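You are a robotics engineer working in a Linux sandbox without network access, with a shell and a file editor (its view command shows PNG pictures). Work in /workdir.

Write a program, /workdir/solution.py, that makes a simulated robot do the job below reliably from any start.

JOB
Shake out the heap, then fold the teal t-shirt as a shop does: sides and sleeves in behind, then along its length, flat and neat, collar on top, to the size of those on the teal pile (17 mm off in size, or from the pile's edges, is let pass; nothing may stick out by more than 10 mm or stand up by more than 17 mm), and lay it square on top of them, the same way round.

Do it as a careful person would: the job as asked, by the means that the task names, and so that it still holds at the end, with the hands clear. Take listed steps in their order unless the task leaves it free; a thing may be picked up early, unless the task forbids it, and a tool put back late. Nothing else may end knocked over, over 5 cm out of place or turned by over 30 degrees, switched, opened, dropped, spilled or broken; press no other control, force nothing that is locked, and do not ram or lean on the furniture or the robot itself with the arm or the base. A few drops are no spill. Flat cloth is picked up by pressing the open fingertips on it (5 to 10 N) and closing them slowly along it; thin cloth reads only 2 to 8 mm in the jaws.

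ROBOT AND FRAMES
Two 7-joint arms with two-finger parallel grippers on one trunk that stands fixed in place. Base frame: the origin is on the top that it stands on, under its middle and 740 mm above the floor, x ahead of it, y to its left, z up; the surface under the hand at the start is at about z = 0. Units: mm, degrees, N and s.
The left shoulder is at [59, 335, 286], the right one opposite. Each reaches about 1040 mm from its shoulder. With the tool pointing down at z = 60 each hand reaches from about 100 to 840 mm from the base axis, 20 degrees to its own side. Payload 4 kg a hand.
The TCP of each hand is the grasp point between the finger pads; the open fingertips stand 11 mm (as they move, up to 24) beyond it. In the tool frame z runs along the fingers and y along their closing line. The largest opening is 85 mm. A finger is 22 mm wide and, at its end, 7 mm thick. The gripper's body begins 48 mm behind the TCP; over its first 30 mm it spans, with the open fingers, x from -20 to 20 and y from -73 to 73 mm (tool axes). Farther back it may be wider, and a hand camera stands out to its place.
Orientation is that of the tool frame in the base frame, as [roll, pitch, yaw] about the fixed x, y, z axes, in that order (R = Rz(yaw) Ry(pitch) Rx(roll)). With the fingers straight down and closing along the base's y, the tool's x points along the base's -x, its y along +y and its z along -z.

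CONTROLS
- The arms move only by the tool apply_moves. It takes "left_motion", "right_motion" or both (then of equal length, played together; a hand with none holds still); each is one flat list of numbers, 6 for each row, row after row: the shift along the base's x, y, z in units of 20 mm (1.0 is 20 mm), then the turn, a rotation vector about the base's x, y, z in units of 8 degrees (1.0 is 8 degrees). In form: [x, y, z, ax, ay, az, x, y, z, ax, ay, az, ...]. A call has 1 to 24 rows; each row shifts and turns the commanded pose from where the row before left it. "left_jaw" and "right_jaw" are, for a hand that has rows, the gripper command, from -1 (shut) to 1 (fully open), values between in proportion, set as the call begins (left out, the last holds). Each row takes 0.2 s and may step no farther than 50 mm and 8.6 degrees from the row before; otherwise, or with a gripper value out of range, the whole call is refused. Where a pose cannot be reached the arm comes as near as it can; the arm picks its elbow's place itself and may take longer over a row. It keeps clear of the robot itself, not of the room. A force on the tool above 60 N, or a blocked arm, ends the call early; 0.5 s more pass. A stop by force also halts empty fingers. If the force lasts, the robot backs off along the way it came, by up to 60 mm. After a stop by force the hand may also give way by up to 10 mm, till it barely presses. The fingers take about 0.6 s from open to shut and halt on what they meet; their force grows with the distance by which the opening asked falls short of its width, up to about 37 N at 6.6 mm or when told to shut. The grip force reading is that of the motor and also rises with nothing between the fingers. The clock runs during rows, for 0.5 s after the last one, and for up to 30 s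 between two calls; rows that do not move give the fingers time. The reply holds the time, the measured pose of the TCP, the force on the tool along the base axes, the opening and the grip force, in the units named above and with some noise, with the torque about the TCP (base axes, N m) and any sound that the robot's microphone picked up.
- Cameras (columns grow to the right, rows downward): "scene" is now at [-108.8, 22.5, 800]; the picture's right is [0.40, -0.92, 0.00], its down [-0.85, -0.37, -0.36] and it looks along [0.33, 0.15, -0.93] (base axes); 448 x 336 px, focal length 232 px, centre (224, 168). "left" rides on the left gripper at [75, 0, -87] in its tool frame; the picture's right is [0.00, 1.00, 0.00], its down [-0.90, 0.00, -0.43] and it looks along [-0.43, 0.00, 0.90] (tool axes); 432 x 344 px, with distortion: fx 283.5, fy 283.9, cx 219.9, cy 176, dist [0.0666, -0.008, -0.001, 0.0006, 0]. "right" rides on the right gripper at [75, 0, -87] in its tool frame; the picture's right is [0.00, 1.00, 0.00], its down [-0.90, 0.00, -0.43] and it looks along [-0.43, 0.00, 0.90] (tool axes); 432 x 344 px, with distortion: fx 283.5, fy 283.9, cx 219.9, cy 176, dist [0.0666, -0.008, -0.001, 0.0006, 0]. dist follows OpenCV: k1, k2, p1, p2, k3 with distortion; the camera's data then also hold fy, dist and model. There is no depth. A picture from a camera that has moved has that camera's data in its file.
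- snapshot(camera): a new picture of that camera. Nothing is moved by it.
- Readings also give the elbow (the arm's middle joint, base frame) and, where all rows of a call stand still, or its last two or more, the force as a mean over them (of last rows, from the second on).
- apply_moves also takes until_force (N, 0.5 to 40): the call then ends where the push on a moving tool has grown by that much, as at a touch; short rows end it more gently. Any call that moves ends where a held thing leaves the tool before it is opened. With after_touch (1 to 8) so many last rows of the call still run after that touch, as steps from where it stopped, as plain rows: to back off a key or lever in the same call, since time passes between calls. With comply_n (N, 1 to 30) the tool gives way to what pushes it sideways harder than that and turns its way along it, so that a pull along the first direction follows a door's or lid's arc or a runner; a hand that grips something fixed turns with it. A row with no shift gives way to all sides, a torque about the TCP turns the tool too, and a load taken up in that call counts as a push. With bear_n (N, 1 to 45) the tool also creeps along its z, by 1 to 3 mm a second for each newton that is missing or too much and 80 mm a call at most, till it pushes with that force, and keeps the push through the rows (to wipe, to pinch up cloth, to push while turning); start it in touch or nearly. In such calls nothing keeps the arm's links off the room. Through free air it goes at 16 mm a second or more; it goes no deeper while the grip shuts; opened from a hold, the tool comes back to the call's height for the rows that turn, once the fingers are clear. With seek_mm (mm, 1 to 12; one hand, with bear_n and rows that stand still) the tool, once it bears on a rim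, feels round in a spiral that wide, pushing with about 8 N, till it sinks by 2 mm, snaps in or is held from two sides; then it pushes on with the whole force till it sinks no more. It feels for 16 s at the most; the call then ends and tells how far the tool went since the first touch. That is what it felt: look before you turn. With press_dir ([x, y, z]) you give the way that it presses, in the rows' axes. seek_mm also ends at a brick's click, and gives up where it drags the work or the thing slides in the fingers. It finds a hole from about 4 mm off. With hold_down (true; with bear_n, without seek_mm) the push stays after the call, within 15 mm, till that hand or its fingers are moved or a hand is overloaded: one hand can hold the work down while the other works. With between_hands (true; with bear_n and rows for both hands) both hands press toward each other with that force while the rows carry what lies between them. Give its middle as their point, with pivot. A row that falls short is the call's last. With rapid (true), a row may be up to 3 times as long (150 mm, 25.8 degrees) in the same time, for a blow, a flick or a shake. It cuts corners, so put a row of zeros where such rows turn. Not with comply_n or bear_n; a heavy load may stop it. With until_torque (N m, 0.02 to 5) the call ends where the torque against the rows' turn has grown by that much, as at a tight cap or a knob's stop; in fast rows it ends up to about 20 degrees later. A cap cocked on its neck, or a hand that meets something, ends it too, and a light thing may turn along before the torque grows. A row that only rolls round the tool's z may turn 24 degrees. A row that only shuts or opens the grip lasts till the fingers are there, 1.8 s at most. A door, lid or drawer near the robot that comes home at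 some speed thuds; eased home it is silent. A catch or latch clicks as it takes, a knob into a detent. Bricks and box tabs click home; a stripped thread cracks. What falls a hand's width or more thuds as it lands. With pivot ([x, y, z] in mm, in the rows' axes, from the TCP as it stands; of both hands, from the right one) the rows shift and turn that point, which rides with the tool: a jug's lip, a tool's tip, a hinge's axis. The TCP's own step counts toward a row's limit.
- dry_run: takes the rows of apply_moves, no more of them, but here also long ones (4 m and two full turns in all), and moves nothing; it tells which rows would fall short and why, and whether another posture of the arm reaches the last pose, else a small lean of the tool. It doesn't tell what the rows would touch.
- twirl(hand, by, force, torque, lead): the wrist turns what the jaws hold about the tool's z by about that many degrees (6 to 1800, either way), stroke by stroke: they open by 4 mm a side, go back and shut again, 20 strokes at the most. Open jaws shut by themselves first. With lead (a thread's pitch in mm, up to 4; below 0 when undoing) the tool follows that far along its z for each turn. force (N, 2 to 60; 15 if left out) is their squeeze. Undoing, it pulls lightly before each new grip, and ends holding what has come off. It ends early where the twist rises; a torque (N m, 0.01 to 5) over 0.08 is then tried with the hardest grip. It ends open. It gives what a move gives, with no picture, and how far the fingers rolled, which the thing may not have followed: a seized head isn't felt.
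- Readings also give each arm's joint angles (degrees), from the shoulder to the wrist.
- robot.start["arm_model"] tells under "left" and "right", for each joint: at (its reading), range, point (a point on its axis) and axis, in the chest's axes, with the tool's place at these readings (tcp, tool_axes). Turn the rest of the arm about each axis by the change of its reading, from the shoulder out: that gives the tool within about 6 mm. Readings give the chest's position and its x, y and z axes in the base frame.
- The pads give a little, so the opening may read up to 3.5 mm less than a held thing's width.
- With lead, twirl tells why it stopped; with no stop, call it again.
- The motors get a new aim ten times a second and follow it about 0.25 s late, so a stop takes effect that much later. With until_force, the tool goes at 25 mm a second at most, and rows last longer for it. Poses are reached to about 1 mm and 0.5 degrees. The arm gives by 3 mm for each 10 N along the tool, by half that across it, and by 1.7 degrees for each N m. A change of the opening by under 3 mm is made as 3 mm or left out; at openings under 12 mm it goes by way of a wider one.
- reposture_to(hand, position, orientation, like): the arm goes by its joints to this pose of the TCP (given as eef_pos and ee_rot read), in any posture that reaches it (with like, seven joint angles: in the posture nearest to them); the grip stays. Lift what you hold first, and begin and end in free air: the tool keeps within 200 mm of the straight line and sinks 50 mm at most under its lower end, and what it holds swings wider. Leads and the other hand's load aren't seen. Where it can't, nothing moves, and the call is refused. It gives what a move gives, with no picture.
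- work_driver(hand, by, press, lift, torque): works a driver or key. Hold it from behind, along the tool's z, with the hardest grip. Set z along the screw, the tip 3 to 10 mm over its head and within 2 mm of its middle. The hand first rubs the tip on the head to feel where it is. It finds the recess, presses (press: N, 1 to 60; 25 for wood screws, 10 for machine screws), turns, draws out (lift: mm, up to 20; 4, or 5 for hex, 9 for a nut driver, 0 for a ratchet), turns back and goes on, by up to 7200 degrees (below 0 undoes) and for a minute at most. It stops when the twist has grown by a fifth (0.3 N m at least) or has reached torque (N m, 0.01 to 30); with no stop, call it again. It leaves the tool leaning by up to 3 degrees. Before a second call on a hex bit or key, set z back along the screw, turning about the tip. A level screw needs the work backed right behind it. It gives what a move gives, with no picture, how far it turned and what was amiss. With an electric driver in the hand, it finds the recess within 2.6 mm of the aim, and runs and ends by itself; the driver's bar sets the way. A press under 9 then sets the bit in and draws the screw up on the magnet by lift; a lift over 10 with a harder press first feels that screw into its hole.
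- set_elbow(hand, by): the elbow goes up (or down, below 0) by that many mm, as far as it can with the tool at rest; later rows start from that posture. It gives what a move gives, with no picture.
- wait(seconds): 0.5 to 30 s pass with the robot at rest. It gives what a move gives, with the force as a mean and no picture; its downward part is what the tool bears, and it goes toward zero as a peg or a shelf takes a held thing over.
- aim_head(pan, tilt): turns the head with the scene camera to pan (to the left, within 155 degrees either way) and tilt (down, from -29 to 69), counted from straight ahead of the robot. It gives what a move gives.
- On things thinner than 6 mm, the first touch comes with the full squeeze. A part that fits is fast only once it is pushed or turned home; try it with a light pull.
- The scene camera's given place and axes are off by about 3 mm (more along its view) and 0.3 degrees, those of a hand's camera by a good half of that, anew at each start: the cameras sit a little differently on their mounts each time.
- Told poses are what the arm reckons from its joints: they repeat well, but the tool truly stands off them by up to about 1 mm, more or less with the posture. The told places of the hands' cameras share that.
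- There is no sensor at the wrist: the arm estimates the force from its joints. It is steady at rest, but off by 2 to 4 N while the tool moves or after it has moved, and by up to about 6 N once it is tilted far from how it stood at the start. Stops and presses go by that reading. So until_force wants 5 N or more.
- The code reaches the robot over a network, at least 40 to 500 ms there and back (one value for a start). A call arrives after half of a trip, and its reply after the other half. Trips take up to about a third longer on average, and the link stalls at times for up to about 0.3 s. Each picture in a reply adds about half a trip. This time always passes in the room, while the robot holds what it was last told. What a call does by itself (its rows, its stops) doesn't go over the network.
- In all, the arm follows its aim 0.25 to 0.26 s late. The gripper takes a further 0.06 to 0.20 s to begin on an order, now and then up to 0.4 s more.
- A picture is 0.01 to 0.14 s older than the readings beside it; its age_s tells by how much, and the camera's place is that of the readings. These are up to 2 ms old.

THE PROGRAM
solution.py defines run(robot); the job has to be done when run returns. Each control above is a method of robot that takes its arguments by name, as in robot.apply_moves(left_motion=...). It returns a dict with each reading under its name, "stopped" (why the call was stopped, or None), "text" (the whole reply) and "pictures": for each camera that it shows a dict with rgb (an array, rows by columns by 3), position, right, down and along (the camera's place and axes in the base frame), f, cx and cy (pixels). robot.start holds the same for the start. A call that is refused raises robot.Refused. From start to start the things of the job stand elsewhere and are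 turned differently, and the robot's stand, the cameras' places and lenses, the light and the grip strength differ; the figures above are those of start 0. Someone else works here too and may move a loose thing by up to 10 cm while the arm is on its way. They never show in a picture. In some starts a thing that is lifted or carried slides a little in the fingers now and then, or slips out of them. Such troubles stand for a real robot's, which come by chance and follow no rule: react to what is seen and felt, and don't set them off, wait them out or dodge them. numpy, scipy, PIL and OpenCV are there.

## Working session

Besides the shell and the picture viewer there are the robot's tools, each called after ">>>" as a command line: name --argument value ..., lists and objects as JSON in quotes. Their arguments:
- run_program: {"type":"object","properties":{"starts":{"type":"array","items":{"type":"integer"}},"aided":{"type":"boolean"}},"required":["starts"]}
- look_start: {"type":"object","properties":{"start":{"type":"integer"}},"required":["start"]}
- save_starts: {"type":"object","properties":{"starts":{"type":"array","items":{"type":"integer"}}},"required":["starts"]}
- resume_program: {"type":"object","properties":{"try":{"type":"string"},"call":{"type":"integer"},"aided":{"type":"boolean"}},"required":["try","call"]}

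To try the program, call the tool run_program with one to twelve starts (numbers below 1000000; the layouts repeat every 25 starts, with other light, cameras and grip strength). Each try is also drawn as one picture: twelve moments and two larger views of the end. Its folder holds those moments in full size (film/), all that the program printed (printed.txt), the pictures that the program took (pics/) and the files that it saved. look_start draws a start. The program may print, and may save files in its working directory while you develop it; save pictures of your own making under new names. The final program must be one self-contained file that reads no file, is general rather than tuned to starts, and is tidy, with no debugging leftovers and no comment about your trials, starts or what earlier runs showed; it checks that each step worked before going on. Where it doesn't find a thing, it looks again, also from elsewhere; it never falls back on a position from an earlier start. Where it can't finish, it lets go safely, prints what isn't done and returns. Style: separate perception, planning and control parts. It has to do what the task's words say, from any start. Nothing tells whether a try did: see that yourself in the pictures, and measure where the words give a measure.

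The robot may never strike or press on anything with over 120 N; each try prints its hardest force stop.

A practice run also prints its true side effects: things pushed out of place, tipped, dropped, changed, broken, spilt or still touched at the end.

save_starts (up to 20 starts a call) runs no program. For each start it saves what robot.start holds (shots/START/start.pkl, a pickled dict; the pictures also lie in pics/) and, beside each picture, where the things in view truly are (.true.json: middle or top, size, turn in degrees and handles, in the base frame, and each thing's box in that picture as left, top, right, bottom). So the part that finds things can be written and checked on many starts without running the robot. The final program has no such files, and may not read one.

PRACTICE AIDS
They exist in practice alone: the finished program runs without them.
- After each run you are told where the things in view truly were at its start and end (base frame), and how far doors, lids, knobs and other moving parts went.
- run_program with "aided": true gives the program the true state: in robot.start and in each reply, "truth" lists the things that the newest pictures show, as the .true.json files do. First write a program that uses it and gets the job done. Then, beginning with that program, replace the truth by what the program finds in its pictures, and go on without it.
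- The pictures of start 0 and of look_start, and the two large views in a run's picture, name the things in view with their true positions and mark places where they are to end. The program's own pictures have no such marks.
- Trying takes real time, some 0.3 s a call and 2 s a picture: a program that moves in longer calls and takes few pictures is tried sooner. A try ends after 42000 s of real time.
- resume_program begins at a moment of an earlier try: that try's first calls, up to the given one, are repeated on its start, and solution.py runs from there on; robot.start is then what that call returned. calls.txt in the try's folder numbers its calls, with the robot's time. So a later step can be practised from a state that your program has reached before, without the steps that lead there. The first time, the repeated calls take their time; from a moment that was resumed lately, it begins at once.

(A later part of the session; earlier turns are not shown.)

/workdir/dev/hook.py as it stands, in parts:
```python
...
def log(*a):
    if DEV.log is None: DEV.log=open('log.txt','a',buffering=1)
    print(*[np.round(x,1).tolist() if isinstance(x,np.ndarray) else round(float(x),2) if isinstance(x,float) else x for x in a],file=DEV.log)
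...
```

>>> run_program --starts '[61,39,88,76,82,62,75,78,77,80,83,85]' --aided true

```text
start 61: the program ran to its end; ended at 970 s after 464 calls; force stops 0; side effects: kids tee is still touched; picture: runs/023_start61/film.png
truly, at the start (base frame, mm): teal t-shirt middle [245.0, 50.0, 32.0], its own corners (two of the hem, then the upper outer ends) [[167.0, 41.0, 1.0], [239.0, 53.0, 1.0], [300.0, -45.0, 1.0], [186.0, 124.0, 1.0]], the middle of its top edge [331.0, 32.0, 5.0], 20% lying open; folded teal t-shirt middle [286.0, 342.0, 52.0], turned -112.0 degrees; folded teal t-shirt middle [293.0, 336.0, 31.0], turned -110.0 degrees; folded teal t-shirt middle [289.0, 346.0, 10.0], turned -113.0 degrees; yellow duster middle [440.0, -420.0, 20.0], its own corners [[502.0, -412.0, 1.0], [578.0, -475.0, 17.0], [341.0, -525.0, 2.0], [389.0, -329.0, 1.0]], 27% lying open
truly, at the end (base frame, mm): teal t-shirt middle [351.0, 3.0, 8.0], its own corners (two of the hem, then the upper outer ends) [[572.0, 108.0, 2.0], [565.0, -102.0, 6.0], [196.0, -120.0, 22.0], [311.0, 96.0, 1.0]], the middle of its top edge [184.0, 19.0, 5.0], 76% lying open; yellow duster middle [440.0, -420.0, 20.0], its own corners [[502.0, -412.0, 1.0], [578.0, -475.0, 17.0], [341.0, -525.0, 2.0], [389.0, -329.0, 1.0]], 27% lying open; folded teal t-shirt middle [293.0, 336.0, 31.0], turned -110.0 degrees; folded teal t-shirt middle [286.0, 342.0, 52.0], turned -112.0 degrees; folded teal t-shirt middle [289.0, 346.0, 10.0], turned -113.0 degrees
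Beginning again: forced it hangs over.
Beginning again: the width is off by 16 mm.
failed P: raise TimeoutError('cap')
                           ^^^^^^^^^^^^^^^^^^^^^^^^^
TimeoutError: cap

start 39: the program ran to its end; ended at 673 s after 311 calls; force stops 0; side effects: none; picture: runs/023_start39/film.png
truly, at the start (base frame, mm): teal t-shirt middle [254.0, 244.0, 32.0], its own corners (two of the hem, then the upper outer ends) [[179.0, 272.0, 1.0], [249.0, 250.0, 1.0], [259.0, 134.0, 1.0], [235.0, 337.0, 1.0]], the middle of its top edge [321.0, 189.0, 5.0], 21% lying open; yellow duster middle [440.0, -170.0, 20.0], its own corners [[502.0, -162.0, 1.0], [578.0, -225.0, 17.0], [341.0, -275.0, 2.0], [389.0, -79.0, 1.0]], 27% lying open; folded teal t-shirt middle [230.0, 592.0, 52.0], turned -59.0 degrees; folded teal t-shirt middle [239.0, 591.0, 31.0], turned -58.0 degrees; folded teal t-shirt middle [231.0, 592.0, 10.0], turned -61.0 degrees
truly, at the end (base frame, mm): teal t-shirt middle [286.0, 124.0, 20.0], its own corners (two of the hem, then the upper outer ends) [[326.0, 139.0, 5.0], [225.0, 36.0, 16.0], [251.0, 97.0, 8.0], [361.0, 138.0, 17.0]], the middle of its top edge [330.0, 51.0, 2.0], 24% lying open; folded teal t-shirt middle [230.0, 592.0, 52.0], turned -60.0 degrees; leaflet middle [537.0, -570.0, 133.0], turned -90.0 degrees; folded teal t-shirt middle [239.0, 591.0, 31.0], turned -58.0 degrees; folded teal t-shirt middle [231.0, 592.0, 10.0], turned -61.0 degrees; wooden caddy middle [228.0, -625.0, 35.0], turned -90.0 degrees; sanding block middle [107.0, -425.0, 18.0], turned -90.0 degrees
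Beginning again: forced it hangs over.
Beginning again: out of reach.
Not done: the shirt is not spread, folded or on the pile (stopped in row 1 (left hand): the held thing left the tool; the commanded pose is now the measured one).

start 88: the program ran to its end; ended at 876 s after 405 calls; force stops 0; side effects: kids tee is still touched; picture: runs/023_start88/film.png
truly, at the start (base frame, mm): teal t-shirt middle [246.0, 279.0, 32.0], its own corners (two of the hem, then the upper outer ends) [[170.0, 302.0, 1.0], [241.0, 284.0, 1.0], [258.0, 169.0, 1.0], [222.0, 370.0, 1.0]], the middle of its top edge [317.0, 227.0, 5.0], 21% lying open; yellow duster middle [440.0, -220.0, 20.0], its own corners [[502.0, -212.0, 1.0], [578.0, -275.0, 17.0], [341.0, -325.0, 2.0], [389.0, -129.0, 1.0]], 27% lying open; folded teal t-shirt middle [125.0, 548.0, 52.0], turned -71.0 degrees; folded teal t-shirt middle [128.0, 554.0, 10.0], turned -73.0 degrees
truly, at the end (base frame, mm): teal t-shirt middle [390.0, 95.0, 362.0], its own corners (two of the hem, then the upper outer ends) [[345.0, 44.0, 249.0], [393.0, -145.0, 416.0], [425.0, -11.0, 206.0], [393.0, 317.0, 433.0]], the middle of its top edge [415.0, 229.0, 282.0], 29% lying open; yellow duster middle [440.0, -220.0, 20.0], its own corners [[502.0, -212.0, 1.0], [578.0, -275.0, 17.0], [341.0, -325.0, 2.0], [391.0, -131.0, 1.0]], 26% lying open
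Beginning again: forced it hangs over.
Beginning again: stopped in row 24 (left hand): the arm was blocked (hand on the other arm); the commanded pose is now the measured one.
failed P: raise TimeoutError('cap')
                           ^^^^^^^^^^^^^^^^^^^^^^^^^
TimeoutError: cap

start 76: the program ran to its end; ended at 819 s after 352 calls; force stops 0; side effects: kids tee is still touched; picture: runs/023_start76/film.png
truly, at the start (base frame, mm): teal t-shirt middle [221.0, 181.0, 32.0], its own corners (two of the hem, then the upper outer ends) [[142.0, 186.0, 1.0], [215.0, 185.0, 1.0], [258.0, 77.0, 1.0], [176.0, 264.0, 1.0]], the middle of its top edge [302.0, 148.0, 5.0], 21% lying open; folded teal t-shirt middle [231.0, 576.0, 52.0], turned -97.0 degrees; folded teal t-shirt middle [241.0, 568.0, 31.0], turned -96.0 degrees; folded teal t-shirt middle [235.0, 573.0, 10.0], turned -98.0 degrees; yellow duster middle [440.0, -220.0, 20.0], its own corners [[502.0, -212.0, 1.0], [578.0, -275.0, 17.0], [341.0, -325.0, 2.0], [389.0, -129.0, 1.0]], 27% lying open
truly, at the end (base frame, mm): teal t-shirt middle [330.0, 78.0, 305.0], its own corners (two of the hem, then the upper outer ends) [[337.0, 175.0, 509.0], [334.0, -58.0, 505.0], [382.0, -48.0, 186.0], [328.0, 209.0, 174.0]], the middle of its top edge [332.0, 69.0, 112.0], 14% lying open
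Beginning again: forced it hangs over.
failed P: raise TimeoutError('cap')
                           ^^^^^^^^^^^^^^^^^^^^^^^^^
TimeoutError: cap

start 82: the program ran to its end; ended at 870 s after 385 calls; force stops 0; side effects: none; picture: runs/023_start82/film.png
truly, at the start (base frame, mm): teal t-shirt middle [219.0, -14.0, 32.0], its own corners (two of the hem, then the upper outer ends) [[148.0, -50.0, 1.0], [211.0, -14.0, 1.0], [304.0, -85.0, 1.0], [138.0, 34.0, 1.0]], the middle of its top edge [305.0, -2.0, 5.0], 20% lying open; folded teal t-shirt middle [237.0, 169.0, 52.0], turned -101.0 degrees; folded teal t-shirt middle [246.0, 158.0, 31.0], turned -100.0 degrees; yellow duster middle [440.0, -520.0, 20.0], its own corners [[502.0, -512.0, 1.0], [578.0, -575.0, 17.0], [341.0, -624.0, 2.0], [389.0, -429.0, 1.0]], 27% lying open; folded teal t-shirt middle [241.0, 166.0, 10.0], turned -103.0 degrees
truly, at the end (base frame, mm): teal t-shirt middle [222.0, 171.0, 73.0], its own corners (two of the hem, then the upper outer ends) [[333.0, 196.0, 71.0], [316.0, 88.0, 77.0], [244.0, 204.0, 72.0], [276.0, 151.0, 67.0]], the middle of its top edge [327.0, 129.0, 70.0], 28% lying open; yellow duster middle [441.0, -520.0, 20.0], its own corners [[502.0, -512.0, 1.0], [578.0, -575.0, 17.0], [341.0, -624.0, 2.0], [398.0, -437.0, 1.0]], 27% lying open
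Done: the shirt lies folded on the pile.

start 62: the program ran to its end; ended at 525 s after 251 calls; force stops 0; side effects: none; picture: runs/023_start62/film.png
truly, at the start (base frame, mm): teal t-shirt middle [154.0, 80.0, 32.0], its own corners (two of the hem, then the upper outer ends) [[74.0, 81.0, 1.0], [147.0, 84.0, 1.0], [196.0, -22.0, 1.0], [104.0, 161.0, 1.0]], the middle of its top edge [236.0, 51.0, 5.0], 21% lying open; folded teal t-shirt middle [291.0, 313.0, 52.0], turned -103.0 degrees; folded teal t-shirt middle [300.0, 302.0, 31.0], turned -102.0 degrees; folded teal t-shirt middle [295.0, 311.0, 10.0], turned -104.0 degrees; yellow duster middle [440.0, -420.0, 20.0], its own corners [[502.0, -412.0, 1.0], [578.0, -475.0, 17.0], [341.0, -524.0, 2.0], [389.0, -329.0, 1.0]], 27% lying open
truly, at the end (base frame, mm): teal t-shirt middle [278.0, 314.0, 74.0], its own corners (two of the hem, then the upper outer ends) [[376.0, 332.0, 67.0], [349.0, 249.0, 73.0], [268.0, 255.0, 75.0], [331.0, 344.0, 78.0]], the middle of its top edge [400.0, 292.0, 64.0], 28% lying open; yellow duster middle [440.0, -420.0, 20.0], its own corners [[502.0, -412.0, 1.0], [578.0, -475.0, 17.0], [341.0, -524.0, 2.0], [389.0, -329.0, 1.0]], 27% lying open; folded teal t-shirt middle [291.0, 313.0, 52.0], turned -103.0 degrees; folded teal t-shirt middle [300.0, 302.0, 31.0], turned -102.0 degrees; folded teal t-shirt middle [295.0, 311.0, 10.0], turned -104.0 degrees
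Done: the shirt lies folded on the pile.

start 75: the program ran to its end; ended at 909 s after 432 calls; force stops 0; side effects: kids tee is still touched; picture: runs/023_start75/film.png
truly, at the start (base frame, mm): teal t-shirt middle [160.0, 76.0, 32.0], its own corners (two of the hem, then the upper outer ends) [[89.0, 40.0, 1.0], [152.0, 76.0, 1.0], [245.0, 5.0, 1.0], [79.0, 124.0, 1.0]], the middle of its top edge [246.0, 88.0, 5.0], 21% lying open; folded teal t-shirt middle [261.0, 286.0, 52.0], turned -73.0 degrees; folded teal t-shirt middle [273.0, 288.0, 31.0], turned -72.0 degrees; folded teal t-shirt middle [265.0, 293.0, 10.0], turned -75.0 degrees
truly, at the end (base frame, mm): teal t-shirt middle [290.0, -56.0, 44.0], its own corners (two of the hem, then the upper outer ends) [[353.0, -188.0, 2.0], [263.0, -273.0, 74.0], [427.0, -75.0, 3.0], [291.0, 131.0, 50.0]], the middle of its top edge [315.0, 114.0, 60.0], 37% lying open; folded teal t-shirt middle [261.0, 286.0, 52.0], turned -73.0 degrees; folded teal t-shirt middle [273.0, 288.0, 31.0], turned -72.0 degrees; folded teal t-shirt middle [265.0, 293.0, 10.0], turned -75.0 degrees; yellow duster middle [441.0, -420.0, 20.0], its own corners [[502.0, -412.0, 1.0], [578.0, -475.0, 17.0], [340.0, -524.0, 2.0], [405.0, -345.0, 1.0]], 27% lying open; sanding block middle [107.0, -675.0, 18.0], turned -90.0 degrees
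Beginning again: forced: left the tool.
Beginning again: the shirt does not come to lie flat.
failed P: raise TimeoutError('cap')
                           ^^^^^^^^^^^^^^^^^^^^^^^^^
TimeoutError: cap

start 78: the program ran to its end; ended at 823 s after 389 calls; force stops 0; side effects: kids tee is still touched; picture: runs/023_start78/film.png
truly, at the start (base frame, mm): teal t-shirt middle [235.0, 314.0, 32.0], its own corners (two of the hem, then the upper outer ends) [[156.0, 309.0, 1.0], [228.0, 318.0, 1.0], [285.0, 216.0, 1.0], [179.0, 391.0, 1.0]], the middle of its top edge [319.0, 292.0, 5.0], 20% lying open; folded teal t-shirt middle [267.0, 587.0, 52.0], turned -86.0 degrees; folded teal t-shirt middle [280.0, 590.0, 31.0], turned -84.0 degrees; folded teal t-shirt middle [273.0, 593.0, 10.0], turned -87.0 degrees; yellow duster middle [440.0, -170.0, 20.0], its own corners [[502.0, -162.0, 1.0], [578.0, -225.0, 17.0], [341.0, -275.0, 2.0], [389.0, -79.0, 1.0]], 27% lying open
truly, at the end (base frame, mm): teal t-shirt middle [301.0, 118.0, 35.0], its own corners (two of the hem, then the upper outer ends) [[271.0, 354.0, 71.0], [369.0, 182.0, 2.0], [270.0, -92.0, 81.0], [478.0, 205.0, 3.0]], the middle of its top edge [376.0, -31.0, 2.0], 52% lying open; yellow duster middle [435.0, -172.0, 19.0], its own corners [[502.0, -162.0, 1.0], [578.0, -225.0, 17.0], [345.0, -281.0, 2.0], [366.0, -77.0, 2.0]], 28% lying open; folded teal t-shirt middle [267.0, 587.0, 52.0], turned -86.0 degrees; folded teal t-shirt middle [280.0, 590.0, 31.0], turned -84.0 degrees; folded teal t-shirt middle [273.0, 593.0, 10.0], turned -87.0 degrees
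Beginning again: forced: left the tool.
Beginning again: the shirt does not come to lie flat.
failed P: raise TimeoutError('cap')
                           ^^^^^^^^^^^^^^^^^^^^^^^^^
TimeoutError: cap

start 77: the program ran to its end; ended at 1000 s after 436 calls; force stops 1, the hardest at 60 N; side effects: kids tee is still touched; picture: runs/023_start77/film.png
truly, at the start (base frame, mm): teal t-shirt middle [233.0, 33.0, 32.0], its own corners (two of the hem, then the upper outer ends) [[155.0, 20.0, 1.0], [226.0, 36.0, 1.0], [293.0, -59.0, 1.0], [170.0, 104.0, 1.0]], the middle of its top edge [319.0, 20.0, 5.0], 21% lying open; folded teal t-shirt middle [278.0, 344.0, 52.0], turned -95.0 degrees; folded teal t-shirt middle [289.0, 338.0, 31.0], turned -94.0 degrees; folded teal t-shirt middle [283.0, 342.0, 10.0], turned -97.0 degrees; yellow duster middle [440.0, -420.0, 20.0], its own corners [[502.0, -412.0, 1.0], [578.0, -475.0, 17.0], [341.0, -525.0, 2.0], [389.0, -329.0, 1.0]], 27% lying open
truly, at the end (base frame, mm): teal t-shirt middle [338.0, 12.0, 305.0], its own corners (two of the hem, then the upper outer ends) [[353.0, 74.0, 498.0], [338.0, -77.0, 507.0], [289.0, -76.0, 175.0], [411.0, 60.0, 173.0]], the middle of its top edge [297.0, 46.0, 117.0], 17% lying open
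Beginning again: forced: left the tool.
Beginning again: stopped in row 2 (right hand): the force on the tool passed its limit at 60 N (the readings are from after the stop); the commanded pose is now the measured one.
failed P: raise TimeoutError('cap')
                           ^^^^^^^^^^^^^^^^^^^^^^^^^
TimeoutError: cap

start 80: the program ran to its end; ended at 703 s after 302 calls; force stops 0; side effects: none; picture: runs/023_start80/film.png
truly, at the start (base frame, mm): teal t-shirt middle [219.0, 62.0, 32.0], its own corners (two of the hem, then the upper outer ends) [[140.0, 71.0, 1.0], [213.0, 66.0, 1.0], [250.0, -44.0, 1.0], [178.0, 147.0, 1.0]], the middle of its top edge [297.0, 24.0, 5.0], 21% lying open; folded teal t-shirt middle [255.0, 320.0, 52.0], turned -85.0 degrees; folded teal t-shirt middle [268.0, 323.0, 31.0], turned -84.0 degrees; folded teal t-shirt middle [261.0, 326.0, 10.0], turned -87.0 degrees
truly, at the end (base frame, mm): teal t-shirt middle [376.0, -24.0, 9.0], its own corners (two of the hem, then the upper outer ends) [[568.0, -37.0, 16.0], [591.0, -99.0, 12.0], [295.0, -4.0, 18.0], [254.0, 18.0, 17.0]], the middle of its top edge [175.0, -33.0, 2.0], 55% lying open; yellow duster middle [438.0, -422.0, 20.0], its own corners [[502.0, -412.0, 1.0], [578.0, -475.0, 17.0], [343.0, -528.0, 2.0], [387.0, -334.0, 3.0]], 27% lying open; folded teal t-shirt middle [260.0, 328.0, 52.0], turned -78.0 degrees; folded teal t-shirt middle [271.0, 331.0, 31.0], turned -78.0 degrees; folded teal t-shirt middle [264.0, 335.0, 10.0], turned -80.0 degrees
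Beginning again: forced the width is off.
Beginning again: the shirt has slipped out of a hand.
Not done: the shirt is not folded or on the pile (the width is off by 27 mm).

start 83: the program ran to its end; ended at 838 s after 391 calls; force stops 0; side effects: none; picture: runs/023_start83/film.png
truly, at the start (base frame, mm): teal t-shirt middle [228.0, 207.0, 32.0], its own corners (two of the hem, then the upper outer ends) [[148.0, 207.0, 1.0], [221.0, 211.0, 1.0], [272.0, 106.0, 1.0], [177.0, 287.0, 1.0]], the middle of its top edge [310.0, 180.0, 5.0], 21% lying open; folded teal t-shirt middle [249.0, 518.0, 52.0], turned -103.0 degrees; folded teal t-shirt middle [258.0, 507.0, 31.0], turned -101.0 degrees; yellow duster middle [440.0, -220.0, 20.0], its own corners [[502.0, -212.0, 1.0], [578.0, -275.0, 17.0], [341.0, -325.0, 2.0], [389.0, -129.0, 1.0]], 27% lying open; folded teal t-shirt middle [253.0, 516.0, 10.0], turned -104.0 degrees
truly, at the end (base frame, mm): teal t-shirt middle [241.0, 519.0, 74.0], its own corners (two of the hem, then the upper outer ends) [[344.0, 579.0, 67.0], [286.0, 469.0, 69.0], [281.0, 445.0, 71.0], [271.0, 514.0, 69.0]], the middle of its top edge [362.0, 496.0, 62.0], 30% lying open; folded teal t-shirt middle [249.0, 518.0, 52.0], turned -103.0 degrees; folded teal t-shirt middle [258.0, 507.0, 31.0], turned -101.0 degrees; leaflet middle [537.0, -620.0, 133.0], turned -90.0 degrees; folded teal t-shirt middle [253.0, 516.0, 10.0], turned -104.0 degrees; wooden caddy middle [228.0, -675.0, 35.0], turned -90.0 degrees; sanding block middle [107.0, -475.0, 18.0], turned -90.0 degrees
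Beginning again: forced the length is off.
Done: the shirt lies folded on the pile.

start 85: the program ran to its end; ended at 888 s after 368 calls; force stops 0; side effects: none; picture: runs/023_start85/film.png
truly, at the start (base frame, mm): teal t-shirt middle [221.0, 47.0, 32.0], its own corners (two of the hem, then the upper outer ends) [[144.0, 27.0, 1.0], [214.0, 49.0, 1.0], [288.0, -41.0, 1.0], [153.0, 112.0, 1.0]], the middle of its top edge [308.0, 40.0, 5.0], 21% lying open; folded teal t-shirt middle [294.0, 278.0, 52.0], turned -114.0 degrees; folded teal t-shirt middle [301.0, 274.0, 31.0], turned -113.0 degrees; folded teal t-shirt middle [297.0, 283.0, 10.0], turned -116.0 degrees; yellow duster middle [440.0, -420.0, 20.0], its own corners [[502.0, -412.0, 1.0], [578.0, -475.0, 17.0], [341.0, -525.0, 2.0], [389.0, -329.0, 1.0]], 27% lying open
truly, at the end (base frame, mm): teal t-shirt middle [293.0, -75.0, 14.0], its own corners (two of the hem, then the upper outer ends) [[171.0, -42.0, 9.0], [201.0, -120.0, 18.0], [250.0, -114.0, 16.0], [295.0, -9.0, 19.0]], the middle of its top edge [184.0, -69.0, 2.0], 26% lying open; folded teal t-shirt middle [294.0, 278.0, 52.0], turned -114.0 degrees; folded teal t-shirt middle [301.0, 274.0, 31.0], turned -113.0 degrees; folded teal t-shirt middle [297.0, 283.0, 10.0], turned -116.0 degrees; yellow duster middle [440.0, -420.0, 20.0], its own corners [[502.0, -412.0, 1.0], [578.0, -475.0, 17.0], [341.0, -525.0, 2.0], [389.0, -330.0, 1.0]], 26% lying open
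Beginning again: forced: left the tool.
failed P: raise TimeoutError('cap')
                           ^^^^^^^^^^^^^^^^^^^^^^^^^
TimeoutError: cap
```

```bash
cd /workdir; ls runs | tail -14; for s in 61 39 88 76; do echo "=== $s"; grep -v '^\[\|^   \[' runs/023_start$s/log.txt | cut -c1-150; done
```

```text
021_start63
021_start64
023_start39
023_start61
023_start62
023_start75
023_start76
023_start77
023_start78
023_start80
023_start82
023_start83
023_start85
023_start88
=== 61
onpile [284.0, 341.3] -20.6 180.0 219.5 55.86
pile [284.0, 341.3] -20.6 180.0 219.5 55.86 wall 646.0 line -5.0
pinched [190.1, 119.4, 21.8, 227.4, 2.0, 2.2] [301.3, -30.0, 21.3, -142.8, -0.0, -0.0] [6.5, 4.9]
span 182.27 362.9
hem 289.3 2.31
hem 289.3 2.31
pinched [432.9, 133.6, 23.3, 272.3, 0.0, -0.0] [443.3, -123.5, 23.3, -267.7, -0.0, 0.0] [3.0, 3.4]
span 253.3 283.7
flat [576.6, -8.2] 177.13 420.22 158.92
ridge 20.21
pinched [295.9, 189.5, 23.0, 227.1, -0.0, -0.0] [563.7, 133.5, 23.0, -2.9, 0.0, -0.0] [4.9, 3.0]
check the first side's crease is off -11.79
pinched [558.7, -132.2, 23.0, 0.5, 0.0, 0.0] [296.4, -181.7, 23.0, -179.5, -0.0, -0.0] [3.4, 3.4]
check the width is off -0.91
strip [592.1, -17.6] 178.05 429.51 86.02
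pinched [580.0, 40.3, 24.2, 268.0, 0.2, 6.0] [576.4, -66.9, 25.0, -272.0, 0.4, 12.0] [3.4, 4.9]
folded [283.1, -6.7] 178.7 182.0 216.0 20.0
check the length is off -1.5
check a part sticks out 2.88
onpile [284.0, 341.0] -20.5 180.0 220.0 55.86
pile2 [284.0, 341.0] -20.5 180.0 220.0 55.86
folded [283.3, -7.9] 178.2 182.5 216.0 20.0
laying [-78.0, 64.3] [-80.0, -58.9] [234.2, 431.2, 107.9, 249.5, -3.0, -9.0] [188.7, 309.3, 107.9, -110.5, 3.0, 15.0]
pinched [379.3, 54.3, 21.2, 268.2, -0.1, -3.0] [377.3, -75.5, 23.2, -91.8, 0.7, 21.0] [6.5, 7.6]
felt 24.0
misfit 1.06 -8.36 -2.21
felt 28.0
misfit 0.81 -4.07 -0.29
check it hangs over 8.15
FORCED FAIL it hangs over
SETBACK in finish : forced it hangs over
LETGO
TAKEOFF
felt 52.0
BYONE left
flat no 56432.0
hem no
pinched [235.9, 170.6, 22.3, 201.2, -5.6, -2.2] [458.2, -85.3, 21.3, -140.3, -0.0, -0.0] [6.5, 6.8]
span 334.98 353.3
flat no 62532.0
hem no
pinched [326.9, 158.0, 21.3, 208.7, -0.0, -0.0] [222.7, -182.1, 22.7, -190.6, -8.8, 1.7] [8.0, 7.2]
span 351.73 381.1
flat no 76364.0
hem no
pinched [264.7, 176.0, 21.3, 193.8, -0.0, -0.0] [254.6, -211.5, 22.3, -195.1, -5.8, 1.6] [4.9, 4.6]
span 383.54 405.9
flat no 73152.0
hem 315.49 -50.97
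hem 315.49 -50.97
pinched [446.2, -33.0, 23.3, 219.0, -0.0, -0.0] [223.9, -215.1, 25.1, -301.0, -6.2, -10.3] [2.7, 2.7]
span 283.36 336.8
hem 274.91 -69.13
hem 274.91 -69.13
pinched [343.2, -222.5, 24.4, 200.9, 5.6, 2.1] [568.5, -136.6, 25.7, -159.1, 19.6, 7.5] [3.0, 4.6]
span 237.07 291.91
flat [592.9, 13.2] -175.26 434.31 150.91
ridge 48.04
pinched [242.2, 185.5, 24.0, 184.7, -6.0, -0.5] [562.0, 144.0, 23.0, 4.7, 0.0, 0.0] [4.2, 4.6]
check the first side's crease is off 4.81
pinched [588.1, -96.5, 23.5, 6.7, 3.0, 0.4] [274.8, -221.5, 23.5, -173.3, -3.0, -0.4] [1.9, 4.2]
check the width is off 15.73
SETBACK in check : the width is off by 16 mm
LETGO
pinched [195.7, 30.5, 21.3, 79.0, 0.0, 0.0] [578.6, -49.0, 21.3, -52.4, 0.0, -0.0] [8.0, 2.7]
span 387.06 423.7
flat no 79320.0
hem 243.6 -61.49
hem 243.6 -61.49
pinched [453.4, -101.7, 23.3, 208.5, -0.0, -0.0] [266.2, -204.2, 23.9, -311.5, -2.0, -2.2] [2.7, 2.7]
span 209.46 263.4
flat no 113744.0
hem 299.7 1.12
hem 299.7 1.12
Traceback (most recent call last):
  File "solution.py", line 1641, in run
    try: (main if 'main' in globals() else _run)(robot)
         ~~~~~~~~~~~~~~~~~~~~~~~~~~~~~~~~~~~~~~~^^^^^^^
  File "solution.py", line 1689, in main
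    _run(robot)
    ~~~~^^^^^^^
  File "solution.py", line 1558, in run
    job.do()
    ~~~~~~^^
  File "solution.py", line 1164, in do
    flat = self.spread(views or self.look_round())
  File "solution.py", line 1602, in g
    try: r=f(*a,**k)
           ~^^^^^^^^
  File "solution.py", line 1352, in spread
    front_up = self.insist(self.spread_by_hem, front_up or front_is_up(self.prints, hem))
  File "solution.py", line 1187, in insist
    return step(*arguments)
  File "solution.py", line 1602, in g
    try: r=f(*a,**k)
           ~^^^^^^^^
  File "solution.py", line 1426, in spread_by_hem
    self.pinch(pinch_poses(hem_pinches(hem, front_up != sideways), 28.0, self.room)[0], 28.0)
    ~~~~~~~~~~^^^^^^^^^^^^^^^^^^^^^^^^^^^^^^^^^^^^^^^^^^^^^^^^^^^^^^^^^^^^^^^^^^^^^^^^^^^^^^^
  File "solution.py", line 1602, in g
    try: r=f(*a,**k)
           ~^^^^^^^^
  File "solution.py", line 1280, in pinch
    arms.press(empty)
    ~~~~~~~~~~^^^^^^^
  File "solution.py", line 1131, in press
    self.go(ways, holding=False)
    ~~~~~~~^^^^^^^^^^^^^^^^^^^^^
  File "solution.py", line 1057, in go
    trouble = self.move(ways, **options)
  File "solution.py", line 1039, in move
    reply = self.call("apply_moves", **{h + "_motion": self.rows(p) for h, p in part.items()}, **options)
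  File "solution.py", line 1579, in _logged
    if time.time()-T0>CAP: raise TimeoutError('cap')
                           ^^^^^^^^^^^^^^^^^^^^^^^^^
TimeoutError: cap

=== 39
onpile [227.0, 589.9] 30.8 180.0 221.0 54.76
pile [227.0, 589.9] 30.8 180.0 221.0 54.76 wall 648.0 line 125.0
pinched [230.5, 332.5, 23.6, 191.1, -17.7, -3.5] [265.0, 148.5, 21.3, -171.9, -0.0, -0.0] [5.9, 5.5]
span 183.2 363.3
hem 294.56 3.95
hem 294.56 3.95
pinched [431.9, 270.3, 23.3, 274.0, 0.0, -0.0] [450.0, 8.4, 23.3, -266.0, -0.0, 0.0] [3.9, 3.1]
span 258.56 303.4
flat [584.0, 130.8] -179.7 429.55 158.0
ridge 19.01
pinched [287.5, 319.5, 24.0, 180.3, -6.0, -0.0] [564.9, 271.0, 25.4, -169.7, 20.7, 3.8] [3.5, 4.3]
check the first side's crease is off -1.11
pinched [568.1, 2.7, 23.0, 1.7, 0.0, 0.0] [267.2, -38.9, 23.0, -178.3, -0.0, -0.0] [4.7, 4.7]
check the width is off -2.99
strip [592.0, 129.5] 179.81 431.52 86.0
pinched [578.2, 181.5, 23.7, 269.8, -0.0, -3.0] [577.8, 79.0, 24.2, -270.2, 0.0, 6.0] [3.9, 3.5]
folded [278.2, 130.1] -177.2 180.0 215.5 20.0
check the length is off -3.5
check a part sticks out 5.68
onpile [226.4, 589.4] 31.5 179.0 221.5 54.76
pile2 [226.4, 589.4] 31.5 179.0 221.5 54.76
folded [277.2, 129.5] -177.2 180.0 216.0 20.0
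laying [-78.0, 66.0] [-81.0, -58.0] [125.4, 605.0, 106.8, 301.5, 0.0, 0.0] [183.8, 487.6, 106.8, -58.5, -3.0, 27.0]
pinched [367.8, 200.1, 20.6, 272.8, 0.0, -0.0] [377.3, 69.9, 23.3, -87.2, -1.2, 24.0] [7.4, 7.4]
felt 24.0
misfit -4.5 4.71 2.86
FORCED SLIDE
felt 32.0
misfit -4.19 5.93 3.71
felt 32.0
misfit -3.06 4.64 2.36
check it hangs over 7.57
FORCED FAIL it hangs over
SETBACK in finish : forced it hangs over
LETGO
TAKEOFF
felt 52.0
BYONE left
flat no 55556.0
hem 319.24 -156.94
hem 319.24 -156.94
pinched [195.2, 299.5, 25.7, 293.1, -11.8, 27.6] [306.0, 39.0, 23.9, -246.9, -1.2, 2.8] [3.9, 2.7]
SETBACK in spread_by_hem : out of reach
SETBACK in spread : out of reach
LETGO
SETBACK in pinch : stopped in row 1 (left hand): the held thing left the tool; the commanded pose is now the measured one
SETBACK in open_heap : stopped in row 1 (left hand): the held thing left the tool; the commanded pose is now the measured one
SETBACK in spread : stopped in row 1 (left hand): the held thing left the tool; the commanded pose is now the measured one
LETGO
=== 88
onpile [124.5, 550.9] 19.7 183.0 224.0 45.33
pile [124.5, 550.9] 19.7 183.0 224.0 45.33 wall 650.0 line 75.0
pinched [221.2, 362.3, 23.6, 193.9, -17.5, -4.3] [269.5, 181.3, 21.3, -166.1, -0.0, -0.0] [8.2, 6.1]
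span 183.31 368.7
hem 286.3 3.72
hem 286.3 3.72
pinched [442.6, 214.3, 23.3, 273.7, 0.0, -0.0] [459.1, -39.4, 23.3, -266.3, -0.0, 0.0] [3.1, 2.7]
span 250.3 298.6
flat [583.8, 82.5] -177.93 422.88 153.14
ridge 26.3
pinched [262.0, 277.8, 24.4, 182.1, -9.0, -0.3] [563.2, 217.0, 24.4, 2.1, 9.0, 0.3] [4.8, 4.1]
check the first side's crease is off -6.16
pinched [569.9, -47.1, 23.0, 2.7, 0.0, 0.0] [271.0, -86.7, 23.0, -177.3, -0.0, -0.0] [2.4, 4.8]
check the width is off 4.06
strip [591.1, 70.3] -178.69 423.33 91.68
pinched [575.7, 127.7, 23.7, 271.3, 0.1, -3.0] [578.4, 12.3, 23.7, -268.7, -0.1, 3.0] [4.1, 3.7]
folded [293.7, 62.1] 179.9 191.0 227.0 20.0
check the length is off 5.0
check a part sticks out 2.7
onpile [126.6, 546.4] 19.3 183.0 223.5 45.33
pile2 [126.6, 546.4] 19.3 183.0 223.5 45.33
folded [292.7, 60.8] -179.1 191.5 226.0 20.0
laying [-70.0, 71.8] [-84.0, -63.3] [36.8, 591.0, 97.3, 289.3, 0.0, 0.0] [87.0, 457.1, 97.3, -70.7, -33.0, 21.0]
pinched [377.6, 133.8, 20.6, 270.9, 0.0, -0.0] [393.8, -5.9, 23.0, -89.1, -0.3, 18.0] [8.5, 6.8]
felt 16.0
misfit 4.94 6.79 5.64
felt 24.0
misfit 5.44 2.79 4.0
felt 24.0
misfit 5.06 2.86 3.71
felt 24.0
check it hangs over 11.27
FORCED FAIL it hangs over
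SETBACK in finish : forced it hangs over
LETGO
TAKEOFF
felt 40.0
BYONE left
hem no
pinched [200.3, 265.1, 23.8, 189.6, -20.7, -3.5] [357.9, 58.8, 21.3, -145.9, -0.0, -0.0] [4.4, 4.4]
span 255.59 277.0
BYONE left
flat no 41828.0
hem 338.56 43.13
hem 338.56 43.13
pinched [271.5, 253.2, 24.4, 313.1, -4.1, 4.4] [483.4, 26.9, 23.3, -226.9, -0.0, 0.0] [3.7, 2.4]
span 306.0 359.7
flat no 70028.0
hem 278.92 -122.03
hem 278.92 -122.03
pinched [323.1, 22.5, 23.3, 148.0, -0.0, 0.0] [532.4, -108.4, 23.3, -212.0, -0.0, 0.0] [3.1, 3.1]
SETBACK in spread_by_hem : stopped in row 24 (left hand): the arm was blocked (hand on the other arm); the commanded pose is now the measured one
SETBACK in spread : stopped in row 24 (left hand): the arm was blocked (hand on the other arm); the commanded pose is now the measured one
LETGO
pinched [565.7, 138.2, 21.3, 108.2, -0.0, 0.0] [234.7, 62.7, 21.3, -82.3, 0.0, -0.0] [7.5, 6.5]
span 335.49 396.4
hem no
pinched [243.8, 275.3, 23.1, 186.3, -11.9, -1.3] [243.9, -121.7, 21.3, -197.0, -0.0, 0.0] [8.5, 4.1]
span 393.02 412.8
hem no
pinched [239.2, 286.7, 23.4, 197.7, -14.3, -4.6] [242.2, -115.3, 21.3, -197.5, -0.0, 0.0] [7.1, 4.1]
span 397.97 428.8
Traceback (most recent call last):
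  File "solution.py", line 1641, in run
    try: (main if 'main' in globals() else _run)(robot)
         ~~~~~~~~~~~~~~~~~~~~~~~~~~~~~~~~~~~~~~~^^^^^^^
  File "solution.py", line 1689, in main
    _run(robot)
    ~~~~^^^^^^^
  File "solution.py", line 1558, in run
    job.do()
    ~~~~~~^^
  File "solution.py", line 1164, in do
    flat = self.spread(views or self.look_round())
  File "solution.py", line 1602, in g
    try: r=f(*a,**k)
           ~^^^^^^^^
  File "solution.py", line 1355, in spread
    self.insist(self.open_heap)
    ~~~~~~~~~~~^^^^^^^^^^^^^^^^
  File "solution.py", line 1187, in insist
    return step(*arguments)
  File "solution.py", line 1602, in g
    try: r=f(*a,**k)
           ~^^^^^^^^
  File "solution.py", line 1392, in open_heap
    self.carry(lane.through((far, 400), (far - 10, 330), (far - 140, 220), (far - 270, 100)), step=40)
    ~~~~~~~~~~^^^^^^^^^^^^^^^^^^^^^^^^^^^^^^^^^^^^^^^^^^^^^^^^^^^^^^^^^^^^^^^^^^^^^^^^^^^^^^^^^^^^^^^^
  File "solution.py", line 1290, in carry
    self.arms.go(ways_through(wanted, self.room), **options)
    ~~~~~~~~~~~~^^^^^^^^^^^^^^^^^^^^^^^^^^^^^^^^^^^^^^^^^^^^
  File "solution.py", line 1057, in go
    trouble = self.move(ways, **options)
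  File "solution.py", line 1039, in move
    reply = self.call("apply_moves", **{h + "_motion": self.rows(p) for h, p in part.items()}, **options)
  File "solution.py", line 1579, in _logged
    if time.time()-T0>CAP: raise TimeoutError('cap')
                           ^^^^^^^^^^^^^^^^^^^^^^^^^
TimeoutError: cap

=== 76
onpile [230.6, 576.6] -5.8 182.0 222.0 52.39
pile [230.6, 576.6] -5.8 182.0 222.0 52.39 wall 646.0 line 75.0
pinched [173.4, 256.0, 23.9, 170.2, -23.6, 4.1] [264.5, 94.6, 21.3, -151.9, -0.0, -0.0] [6.5, 5.6]
span 181.39 384.8
hem 282.75 0.78
hem 282.75 0.78
pinched [445.0, 215.1, 23.3, 270.8, 0.0, -0.0] [448.4, -35.7, 23.3, -269.2, -0.0, 0.0] [3.7, 3.7]
span 246.75 285.5
flat [572.5, 86.0] -177.51 417.12 157.19
ridge 22.79
pinched [281.7, 256.8, 24.0, 182.5, -6.0, -0.3] [550.6, 224.4, 24.4, 2.5, 9.0, 0.4] [4.7, 4.0]
check the first side's crease is off -7.72
pinched [560.1, -43.1, 23.0, 3.3, 0.0, 0.0] [278.9, -97.5, 23.0, -176.7, -0.0, -0.0] [3.7, 5.9]
check the width is off -2.87
strip [592.4, 78.9] -178.08 430.23 88.21
pinched [576.6, 132.6, 23.7, 271.9, 0.1, -3.0] [580.6, 24.2, 23.7, -278.1, 0.4, 3.0] [2.8, 3.7]
folded [285.5, 72.0] -179.4 182.0 224.0 20.0
check the length is off 4.0
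check a part sticks out 2.37
onpile [230.0, 576.8] -5.8 181.0 221.5 52.39
pile2 [230.0, 576.8] -5.8 181.0 221.5 52.39
folded [286.4, 71.6] -179.0 183.0 224.0 20.0
laying [-82.0, 64.5] [-82.0, -59.2] [154.9, 649.2, 104.4, 264.2, 0.0, 0.0] [150.4, 517.6, 104.4, -95.8, -9.0, 30.0]
pinched [383.2, 138.7, 21.2, 271.0, 0.1, -3.0] [385.5, 8.4, 23.2, -89.0, -0.4, 21.0] [8.4, 7.1]
felt 24.0
misfit 1.0 9.43 3.29
felt 32.0
misfit 1.31 6.43 2.21
felt 28.0
misfit 1.62 5.29 1.71
felt 28.0
check it hangs over 12.22
FORCED FAIL it hangs over
SETBACK in finish : forced it hangs over
LETGO
TAKEOFF
felt 48.0
BYONE left
flat no 49340.0
hem 280.9 -163.27
hem 280.9 -163.27
pinched [211.0, 255.1, 25.7, 286.7, -6.0, 20.1] [283.1, 15.2, 23.3, -253.3, -0.0, 0.0] [6.5, 2.8]
hem no
pinched [261.5, 135.4, 21.3, 217.9, -0.0, -0.0] [478.7, -90.5, 21.3, -130.6, -0.0, -0.0] [4.7, 8.1]
span 309.37 324.1
hem no
pinched [353.9, 207.9, 21.3, 150.6, -0.0, 0.0] [229.1, -95.9, 21.3, -195.9, -0.0, 0.0] [3.7, 8.1]
span 324.38 360.0
flat no 72956.0
hem 241.92 64.66
hem 241.92 64.66
pinched [244.2, 264.2, 25.1, 314.7, -8.4, 8.5] [436.8, 171.4, 23.3, -205.3, -0.0, 0.0] [4.3, 2.8]
span 209.8 257.3
flat no 105520.0
hem 253.37 -2.83
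hem 253.37 -2.83
pinched [561.1, 171.7, 23.3, 267.2, -0.0, -0.0] [550.2, -49.4, 23.3, -272.8, 0.0, 0.0] [3.7, 3.1]
span 217.37 258.3
Traceback (most recent call last):
  File "solution.py", line 1641, in run
    try: (main if 'main' in globals() else _run)(robot)
         ~~~~~~~~~~~~~~~~~~~~~~~~~~~~~~~~~~~~~~~^^^^^^^
  File "solution.py", line 1689, in main
    _run(robot)
    ~~~~^^^^^^^
  File "solution.py", line 1558, in run
    job.do()
    ~~~~~~^^
  File "solution.py", line 1164, in do
    flat = self.spread(views or self.look_round())
  File "solution.py", line 1602, in g
    try: r=f(*a,**k)
           ~^^^^^^^^
  File "solution.py", line 1352, in spread
    front_up = self.insist(self.spread_by_hem, front_up or front_is_up(self.prints, hem))
  File "solution.py", line 1187, in insist
    return step(*arguments)
  File "solution.py", line 1602, in g
    try: r=f(*a,**k)
           ~^^^^^^^^
  File "solution.py", line 1433, in spread_by_hem
    self.shake(lane, -50.0, 530.0)
    ~~~~~~~~~~^^^^^^^^^^^^^^^^^^^^
  File "solution.py", line 1376, in shake
    self.arms.go({hand: [shifted(p, z=dz) for dz in (0, -110, -110, 0, 0, -110, -110, -50)]
    ~~~~~~~~~~~~^^^^^^^^^^^^^^^^^^^^^^^^^^^^^^^^^^^^^^^^^^^^^^^^^^^^^^^^^^^^^^^^^^^^^^^^^^^
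  File "solution.py", line 1057, in go
    trouble = self.move(ways, **options)
  File "solution.py", line 1039, in move
    reply = self.call("apply_moves", **{h + "_motion": self.rows(p) for h, p in part.items()}, **options)
  File "solution.py", line 1579, in _logged
    if time.time()-T0>CAP: raise TimeoutError('cap')
                           ^^^^^^^^^^^^^^^^^^^^^^^^^
TimeoutError: cap
```

```bash
cd /workdir; cat > dev/lg.sh <<'EOF'
#!/bin/bash
r=$1; shift
for s in "$@"; do echo "=== $s"; grep -v '^\[\|^   \[\|^  File\|^    \|^Traceback\|^onpile\|^pile2\|^laying\|^$' /workdir/runs/${r}_start$s/log.txt | uniq | sed -E 's/^pinched.*\] (\[[0-9., ]+\])$/P\1/; s/^check //; s/SETBACK in /!/' | cut -c1-110 | paste -sd'|' ; done
EOF
chmod +x dev/lg.sh; dev/lg.sh 023 82 62 75 78 77 80 83 85
```

```text
=== 82
pile [233.7, 172.7] -11.0 176.5 215.5 59.42 wall 646.0 line -170.0|P[6.4, 4.8]|span 186.0 369.2|hem 290.9 3.73|P[2.9, 3.2]|span 254.9 300.41|flat [568.0, -185.7] 175.96 409.86 155.17|ridge 38.63|PULL|P[3.2, 4.5]|span 363.88 389.82|hem no|P[3.2, 4.5]|span 409.72 442.41|flat no 71256.0|hem no|P[5.1, 5.8]|span 411.38 424.0|flat no 74464.0|hem 280.56 -46.85|P[2.6, 3.8]|span 247.25 299.71|hem no|P[4.5, 3.5]|span 414.27 450.6|hem 296.97 -5.33|P[3.2, 3.8]|hem 299.32 87.9|P[3.5, 3.8]|span 263.32 301.4|flat [596.3, -166.8] -179.59 435.85 154.01|ridge 19.44|P[4.5, 3.8]|the first side's crease is off -14.1|P[4.5, 3.2]|the width is off -11.36|strip [601.6, -172.4] -178.54 433.83 83.06|P[3.8, 2.6]|folded [273.8, -177.0] -179.1 181.0 215.0 20.0|the length is off 1.5|a part sticks out 4.96|folded [272.5, -175.6] -179.8 183.0 218.0 20.0|P[9.0, 7.0]|felt 32.0|misfit -8.38 1.14 -3.14|felt 36.0|misfit -6.75 1.21 -1.93|felt 36.0|misfit -6.12 1.21 -0.07|felt 32.0|it hangs over 11.18
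=== 62
pile [290.9, 312.4] -11.6 178.0 219.5 55.59 wall 648.0 line -20.0|P[5.6, 5.6]|span 186.01 388.2|hem 281.38 6.69|P[3.2, 4.0]|span 245.38 274.1|flat [587.9, -14.4] 179.87 429.81 158.01|ridge 21.4|P[4.8, 2.9]|the first side's crease is off -18.68|P[4.0, 4.0]|FORCED DROP turn_over ['left']|!turn_over : forced: left the tool|!fold_side : forced: left the tool|P[2.0, 4.4]|the width is off -14.93|strip [594.0, -32.5] -179.31 432.42 82.03|P[4.4, 3.2]|FORCED DROP turn_over ['right']|!turn_over : forced: left the tool|strip [601.4, -24.0] -176.85 431.61 81.17|P[3.2, 2.3]|folded [295.9, -40.8] -179.2 172.0 222.0 20.0|the length is off 4.5|a part sticks out 1.46|folded [295.6, -42.1] -178.2 174.0 221.5 20.0|P[6.0, 6.8]|felt 24.0|misfit -1.88 1.64 -0.36|FORCED SLIDE|felt 28.0|misfit -1.81 1.07 -0.71|it hangs over 8.25
=== 75
pile [259.8, 287.7] 18.5 179.5 219.5 58.91 wall 646.0 line -70.0|P[4.9, 5.2]|FORCED DROP open_heap ['left']|!open_heap : forced: left the tool|!spread : forced: left the tool|LETGO|P[4.3, 5.2]|span 247.76 260.3|BYONE right|hem no|P[3.2, 6.8]|span 248.67 268.4|BYONE left|hem no|P[4.0, 6.8]|span 357.47 365.3|hem 271.74 12.45|P[2.0, 2.3]|hem 254.48 88.39|P[2.9, 3.6]|span 218.48 264.0|flat no 120656.0|hem 245.74 -162.2|P[2.9, 3.2]|hem 290.87 1.41|P[3.2, 3.2]|hem no|P[3.6, 6.5]|span 375.05 395.8|hem 291.58 -7.94|P[3.2, 3.6]|hem 323.72 6.03|P[2.9, 3.2]|hem 239.78 177.23|P[2.9, 2.9]|span 205.76 260.01|flat [562.7, -75.7] -175.48 398.22 148.15|ridge 226.15|PULL|P[2.9, 3.2]|span 353.16 430.3|hem 254.75 -141.73|P[3.2, 3.6]|hem no|P[8.8, 8.5]|span 346.4 404.5|!spread : the shirt does not come to lie flat|LETGO|P[3.6, 5.2]|span 377.17 425.6|hem no|P[5.9, 5.9]|span 397.15 420.8|hem no|P[5.6, 4.0]|span 400.62 429.4|TimeoutError: cap
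=== 78
pile [265.4, 588.8] 5.6 181.0 221.5 52.09 wall 648.0 line 125.0|P[6.5, 5.7]|span 183.42 373.4|hem 280.86 1.23|P[3.0, 3.0]|FORCED DROP spread_by_hem ['right']|!spread_by_hem : forced: left the tool|!spread : forced: left the tool|LETGO|P[3.4, 5.7]|span 229.65 254.6|BYONE left|hem no|P[6.1, 5.3]|span 400.66 434.3|hem no|P[6.1, 6.5]|span 414.23 442.8|hem no|P[6.1, 4.2]|span 428.68 451.7|hem no|P[4.6, 3.4]|span 416.65 440.0|flat no 80084.0|hem no|P[4.2, 6.5]|span 420.01 446.5|hem no|P[3.4, 6.8]|span 418.51 432.6|hem no|P[4.9, 6.1]|span 421.53 436.2|hem no|P[4.6, 6.8]|span 424.67 440.5|hem no|P[3.4, 5.3]|span 425.7 452.3|hem no|P[3.4, 4.9]|span 424.56 446.8|hem no|P[4.2, 5.3]|span 420.14 441.9|hem no|P[6.1, 7.2]|span 423.92 449.5|!spread : the shirt does not come to lie flat|LETGO|P[3.4, 7.6]|span 439.8 452.7|hem no|P[3.4, 5.7]|span 429.13 452.1|TimeoutError: cap
=== 77
pile [277.3, 345.3] -4.3 178.0 218.5 54.72 wall 652.0 line 0.0|P[6.8, 6.1]|span 186.5 366.2|hem 290.21 2.21|P[3.6, 4.0]|FORCED DROP spread_by_hem ['left', 'right']|!spread_by_hem : forced: left the tool|!spread : forced: left the tool|LETGO|P[6.5, 3.6]|span 325.2 412.1|flat no 66596.0|hem 287.38 -37.12|P[4.3, 6.5]|span 251.38 305.1|flat no 92284.0|hem 251.66 6.29|P[3.6, 2.9]|span 217.64 258.93|flat no 119580.0|hem 274.16 -3.33|P[4.0, 2.2]|span 238.16 289.9|flat [609.0, -27.8] 175.0 433.94 153.31|ridge 50.95|PULL|P[3.2, 2.9]|span 386.23 458.26|!pull_out_pleat : stopped in row 2 (right hand): the force on the tool passed its limit at 60 N (the readings |!spread : stopped in row 2 (right hand): the force on the tool passed its limit at 60 N (the readings are from|LETGO|P[5.8, 2.9]|span 422.71 463.6|flat no 64344.0|hem 268.56 -45.5|P[4.0, 2.9]|span 235.94 289.6|flat no 104668.0|hem 266.6 3.18|P[3.6, 2.9]|span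 230.6 280.2|flat no 98384.0|hem 276.9 -9.5|P[3.6, 3.2]|span 240.9 294.2|flat no 93920.0|hem 260.8 2.29|P[4.3, 4.7]|span 366.38 457.0|flat no 70692.0|hem 277.32 -53.38|P[3.2, 3.2]|span 245.2 297.5|flat no 101928.0|hem 304.72 0.03|P[4.0, 2.9]|span 268.72 316.3|flat no 108764.0|hem 312.14 -4.91|P[2.9, 3.6]|span 269.11 305.2|flat no 104732.0|hem 302.29 1.56|P[4.0, 4.3]|span 380.53 431.2|flat no 80640.0|hem 250.3 -55.51|P[3.6, 3.2]|span 216.16 267.21|flat no 105744.0|hem 300.0 -2.11|P[4.0, 3.6]|TimeoutError: cap
=== 80
pile [253.3, 318.2] 5.9 178.5 219.5 51.4 wall 650.0 line -20.0|P[6.4, 4.4]|span 187.36 388.21|hem 287.39 2.45|P[3.2, 4.0]|span 251.39 294.6|flat [585.0, 7.3] -174.53 429.76 154.81|ridge 15.58|P[5.2, 4.4]|the first side's crease is off -4.79|P[2.4, 6.0]|the width is off -4.56|FORCED FAIL the width is off|LETGO|P[6.0, 3.6]|span 391.98 410.6|flat no 56340.0|hem no|P[8.0, 7.2]|!draw_taut : the shirt has slipped out of a hand|!open_heap : the shirt has slipped out of a hand|!spread : the shirt has slipped out of a hand|LETGO|P[4.8, 7.6]|span 286.01 341.5|flat no 92940.0|hem 266.46 84.22|P[2.8, 2.8]|span 233.89 286.9|hem 303.37 1.01|P[4.0, 2.8]|hem 297.06 88.39|P[4.4, 3.2]|span 261.06 301.0|flat [592.3, -49.2] 175.36 435.77 156.13|ridge 22.73|P[4.0, 4.4]|the first side's crease is off 14.37|P[5.6, 3.6]|the width is off 26.62|!check : the width is off by 27 mm|LETGO
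=== 83
pile [248.0, 519.2] -11.5 182.0 222.0 56.15 wall 646.0 line 75.0|P[6.4, 5.8]|span 182.51 377.8|hem 285.77 0.6|P[3.2, 3.5]|span 249.77 294.8|flat [580.7, 97.7] -175.76 427.15 154.7|ridge 21.71|P[3.5, 3.8]|the first side's crease is off -7.58|P[2.6, 4.8]|the width is off -6.86|strip [594.7, 95.4] -175.43 435.48 90.42|P[2.6, 4.5]|folded [283.0, 67.5] -173.8 186.0 220.5 20.0|the length is off 0.5|FORCED FAIL the length is off|LETGO|P[7.0, 6.7]|span 205.55 213.2|BYONE left|flat no 46604.0|hem 263.4 -126.91|P[3.2, 3.5]|flat no 55488.0|hem no|P[3.8, 6.7]|span 301.36 359.7|flat no 108492.0|hem 305.18 2.53|P[2.9, 3.8]|span 269.18 307.8|flat [567.9, 63.7] 178.71 412.63 157.07|ridge 20.86|P[6.1, 2.9]|the first side's crease is off -4.81|P[3.8, 6.7]|the width is off 1.0|strip [577.1, 60.5] -179.67 418.67 87.01|P[7.0, 3.2]|folded [279.7, 59.6] -179.0 183.5 219.5 20.0|the length is off -0.5|a part sticks out 2.9|folded [279.5, 60.4] -179.0 183.0 220.0 20.0|P[6.4, 6.7]|felt 28.0|misfit 0.94 11.43 1.93|felt 32.0|misfit 1.5 4.36 -0.79|it hangs over 12.15
=== 85
pile [291.0, 280.5] -23.4 178.0 218.0 55.86 wall 644.0 line -65.0|P[6.0, 6.0]|span 183.7 362.0|hem 289.15 2.52|P[3.6, 3.2]|span 253.15 295.1|flat [580.4, -38.2] -176.57 424.05 156.31|ridge 23.86|P[6.0, 4.3]|the first side's crease is off -3.46|P[2.4, 4.1]|the width is off -13.87|strip [588.1, -36.8] -174.89 427.84 85.45|P[3.6, 4.1]|folded [276.8, -59.3] -174.7 173.0 215.5 20.0|the length is off -0.5|a part sticks out 1.38|folded [277.3, -58.5] -176.2 173.0 212.0 20.0|P[7.1, 8.0]|FORCED DROP lay_on_pile ['right']|LETGO|P[8.8, 6.4]|span 207.96 228.8|BYONE left|hem no|P[8.0, 8.4]|span 208.95 205.82|BYONE right|hem no|P[6.4, 8.0]|span 401.3 425.8|flat no 68732.0|hem 276.13 51.69|P[3.6, 3.2]|span 242.77 289.9|flat no 120984.0|hem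 260.05 2.39|P[3.6, 3.6]|span 224.05 276.7|flat [566.1, -76.8] 179.36 415.63 152.0|ridge 23.11|P[4.3, 5.2]|the first side's crease is off -1.8|P[2.8, 4.1]|the width is off -0.41|strip [579.5, -84.0] 178.48 417.73 85.87|P[6.9, 3.6]|TimeoutError: cap
```

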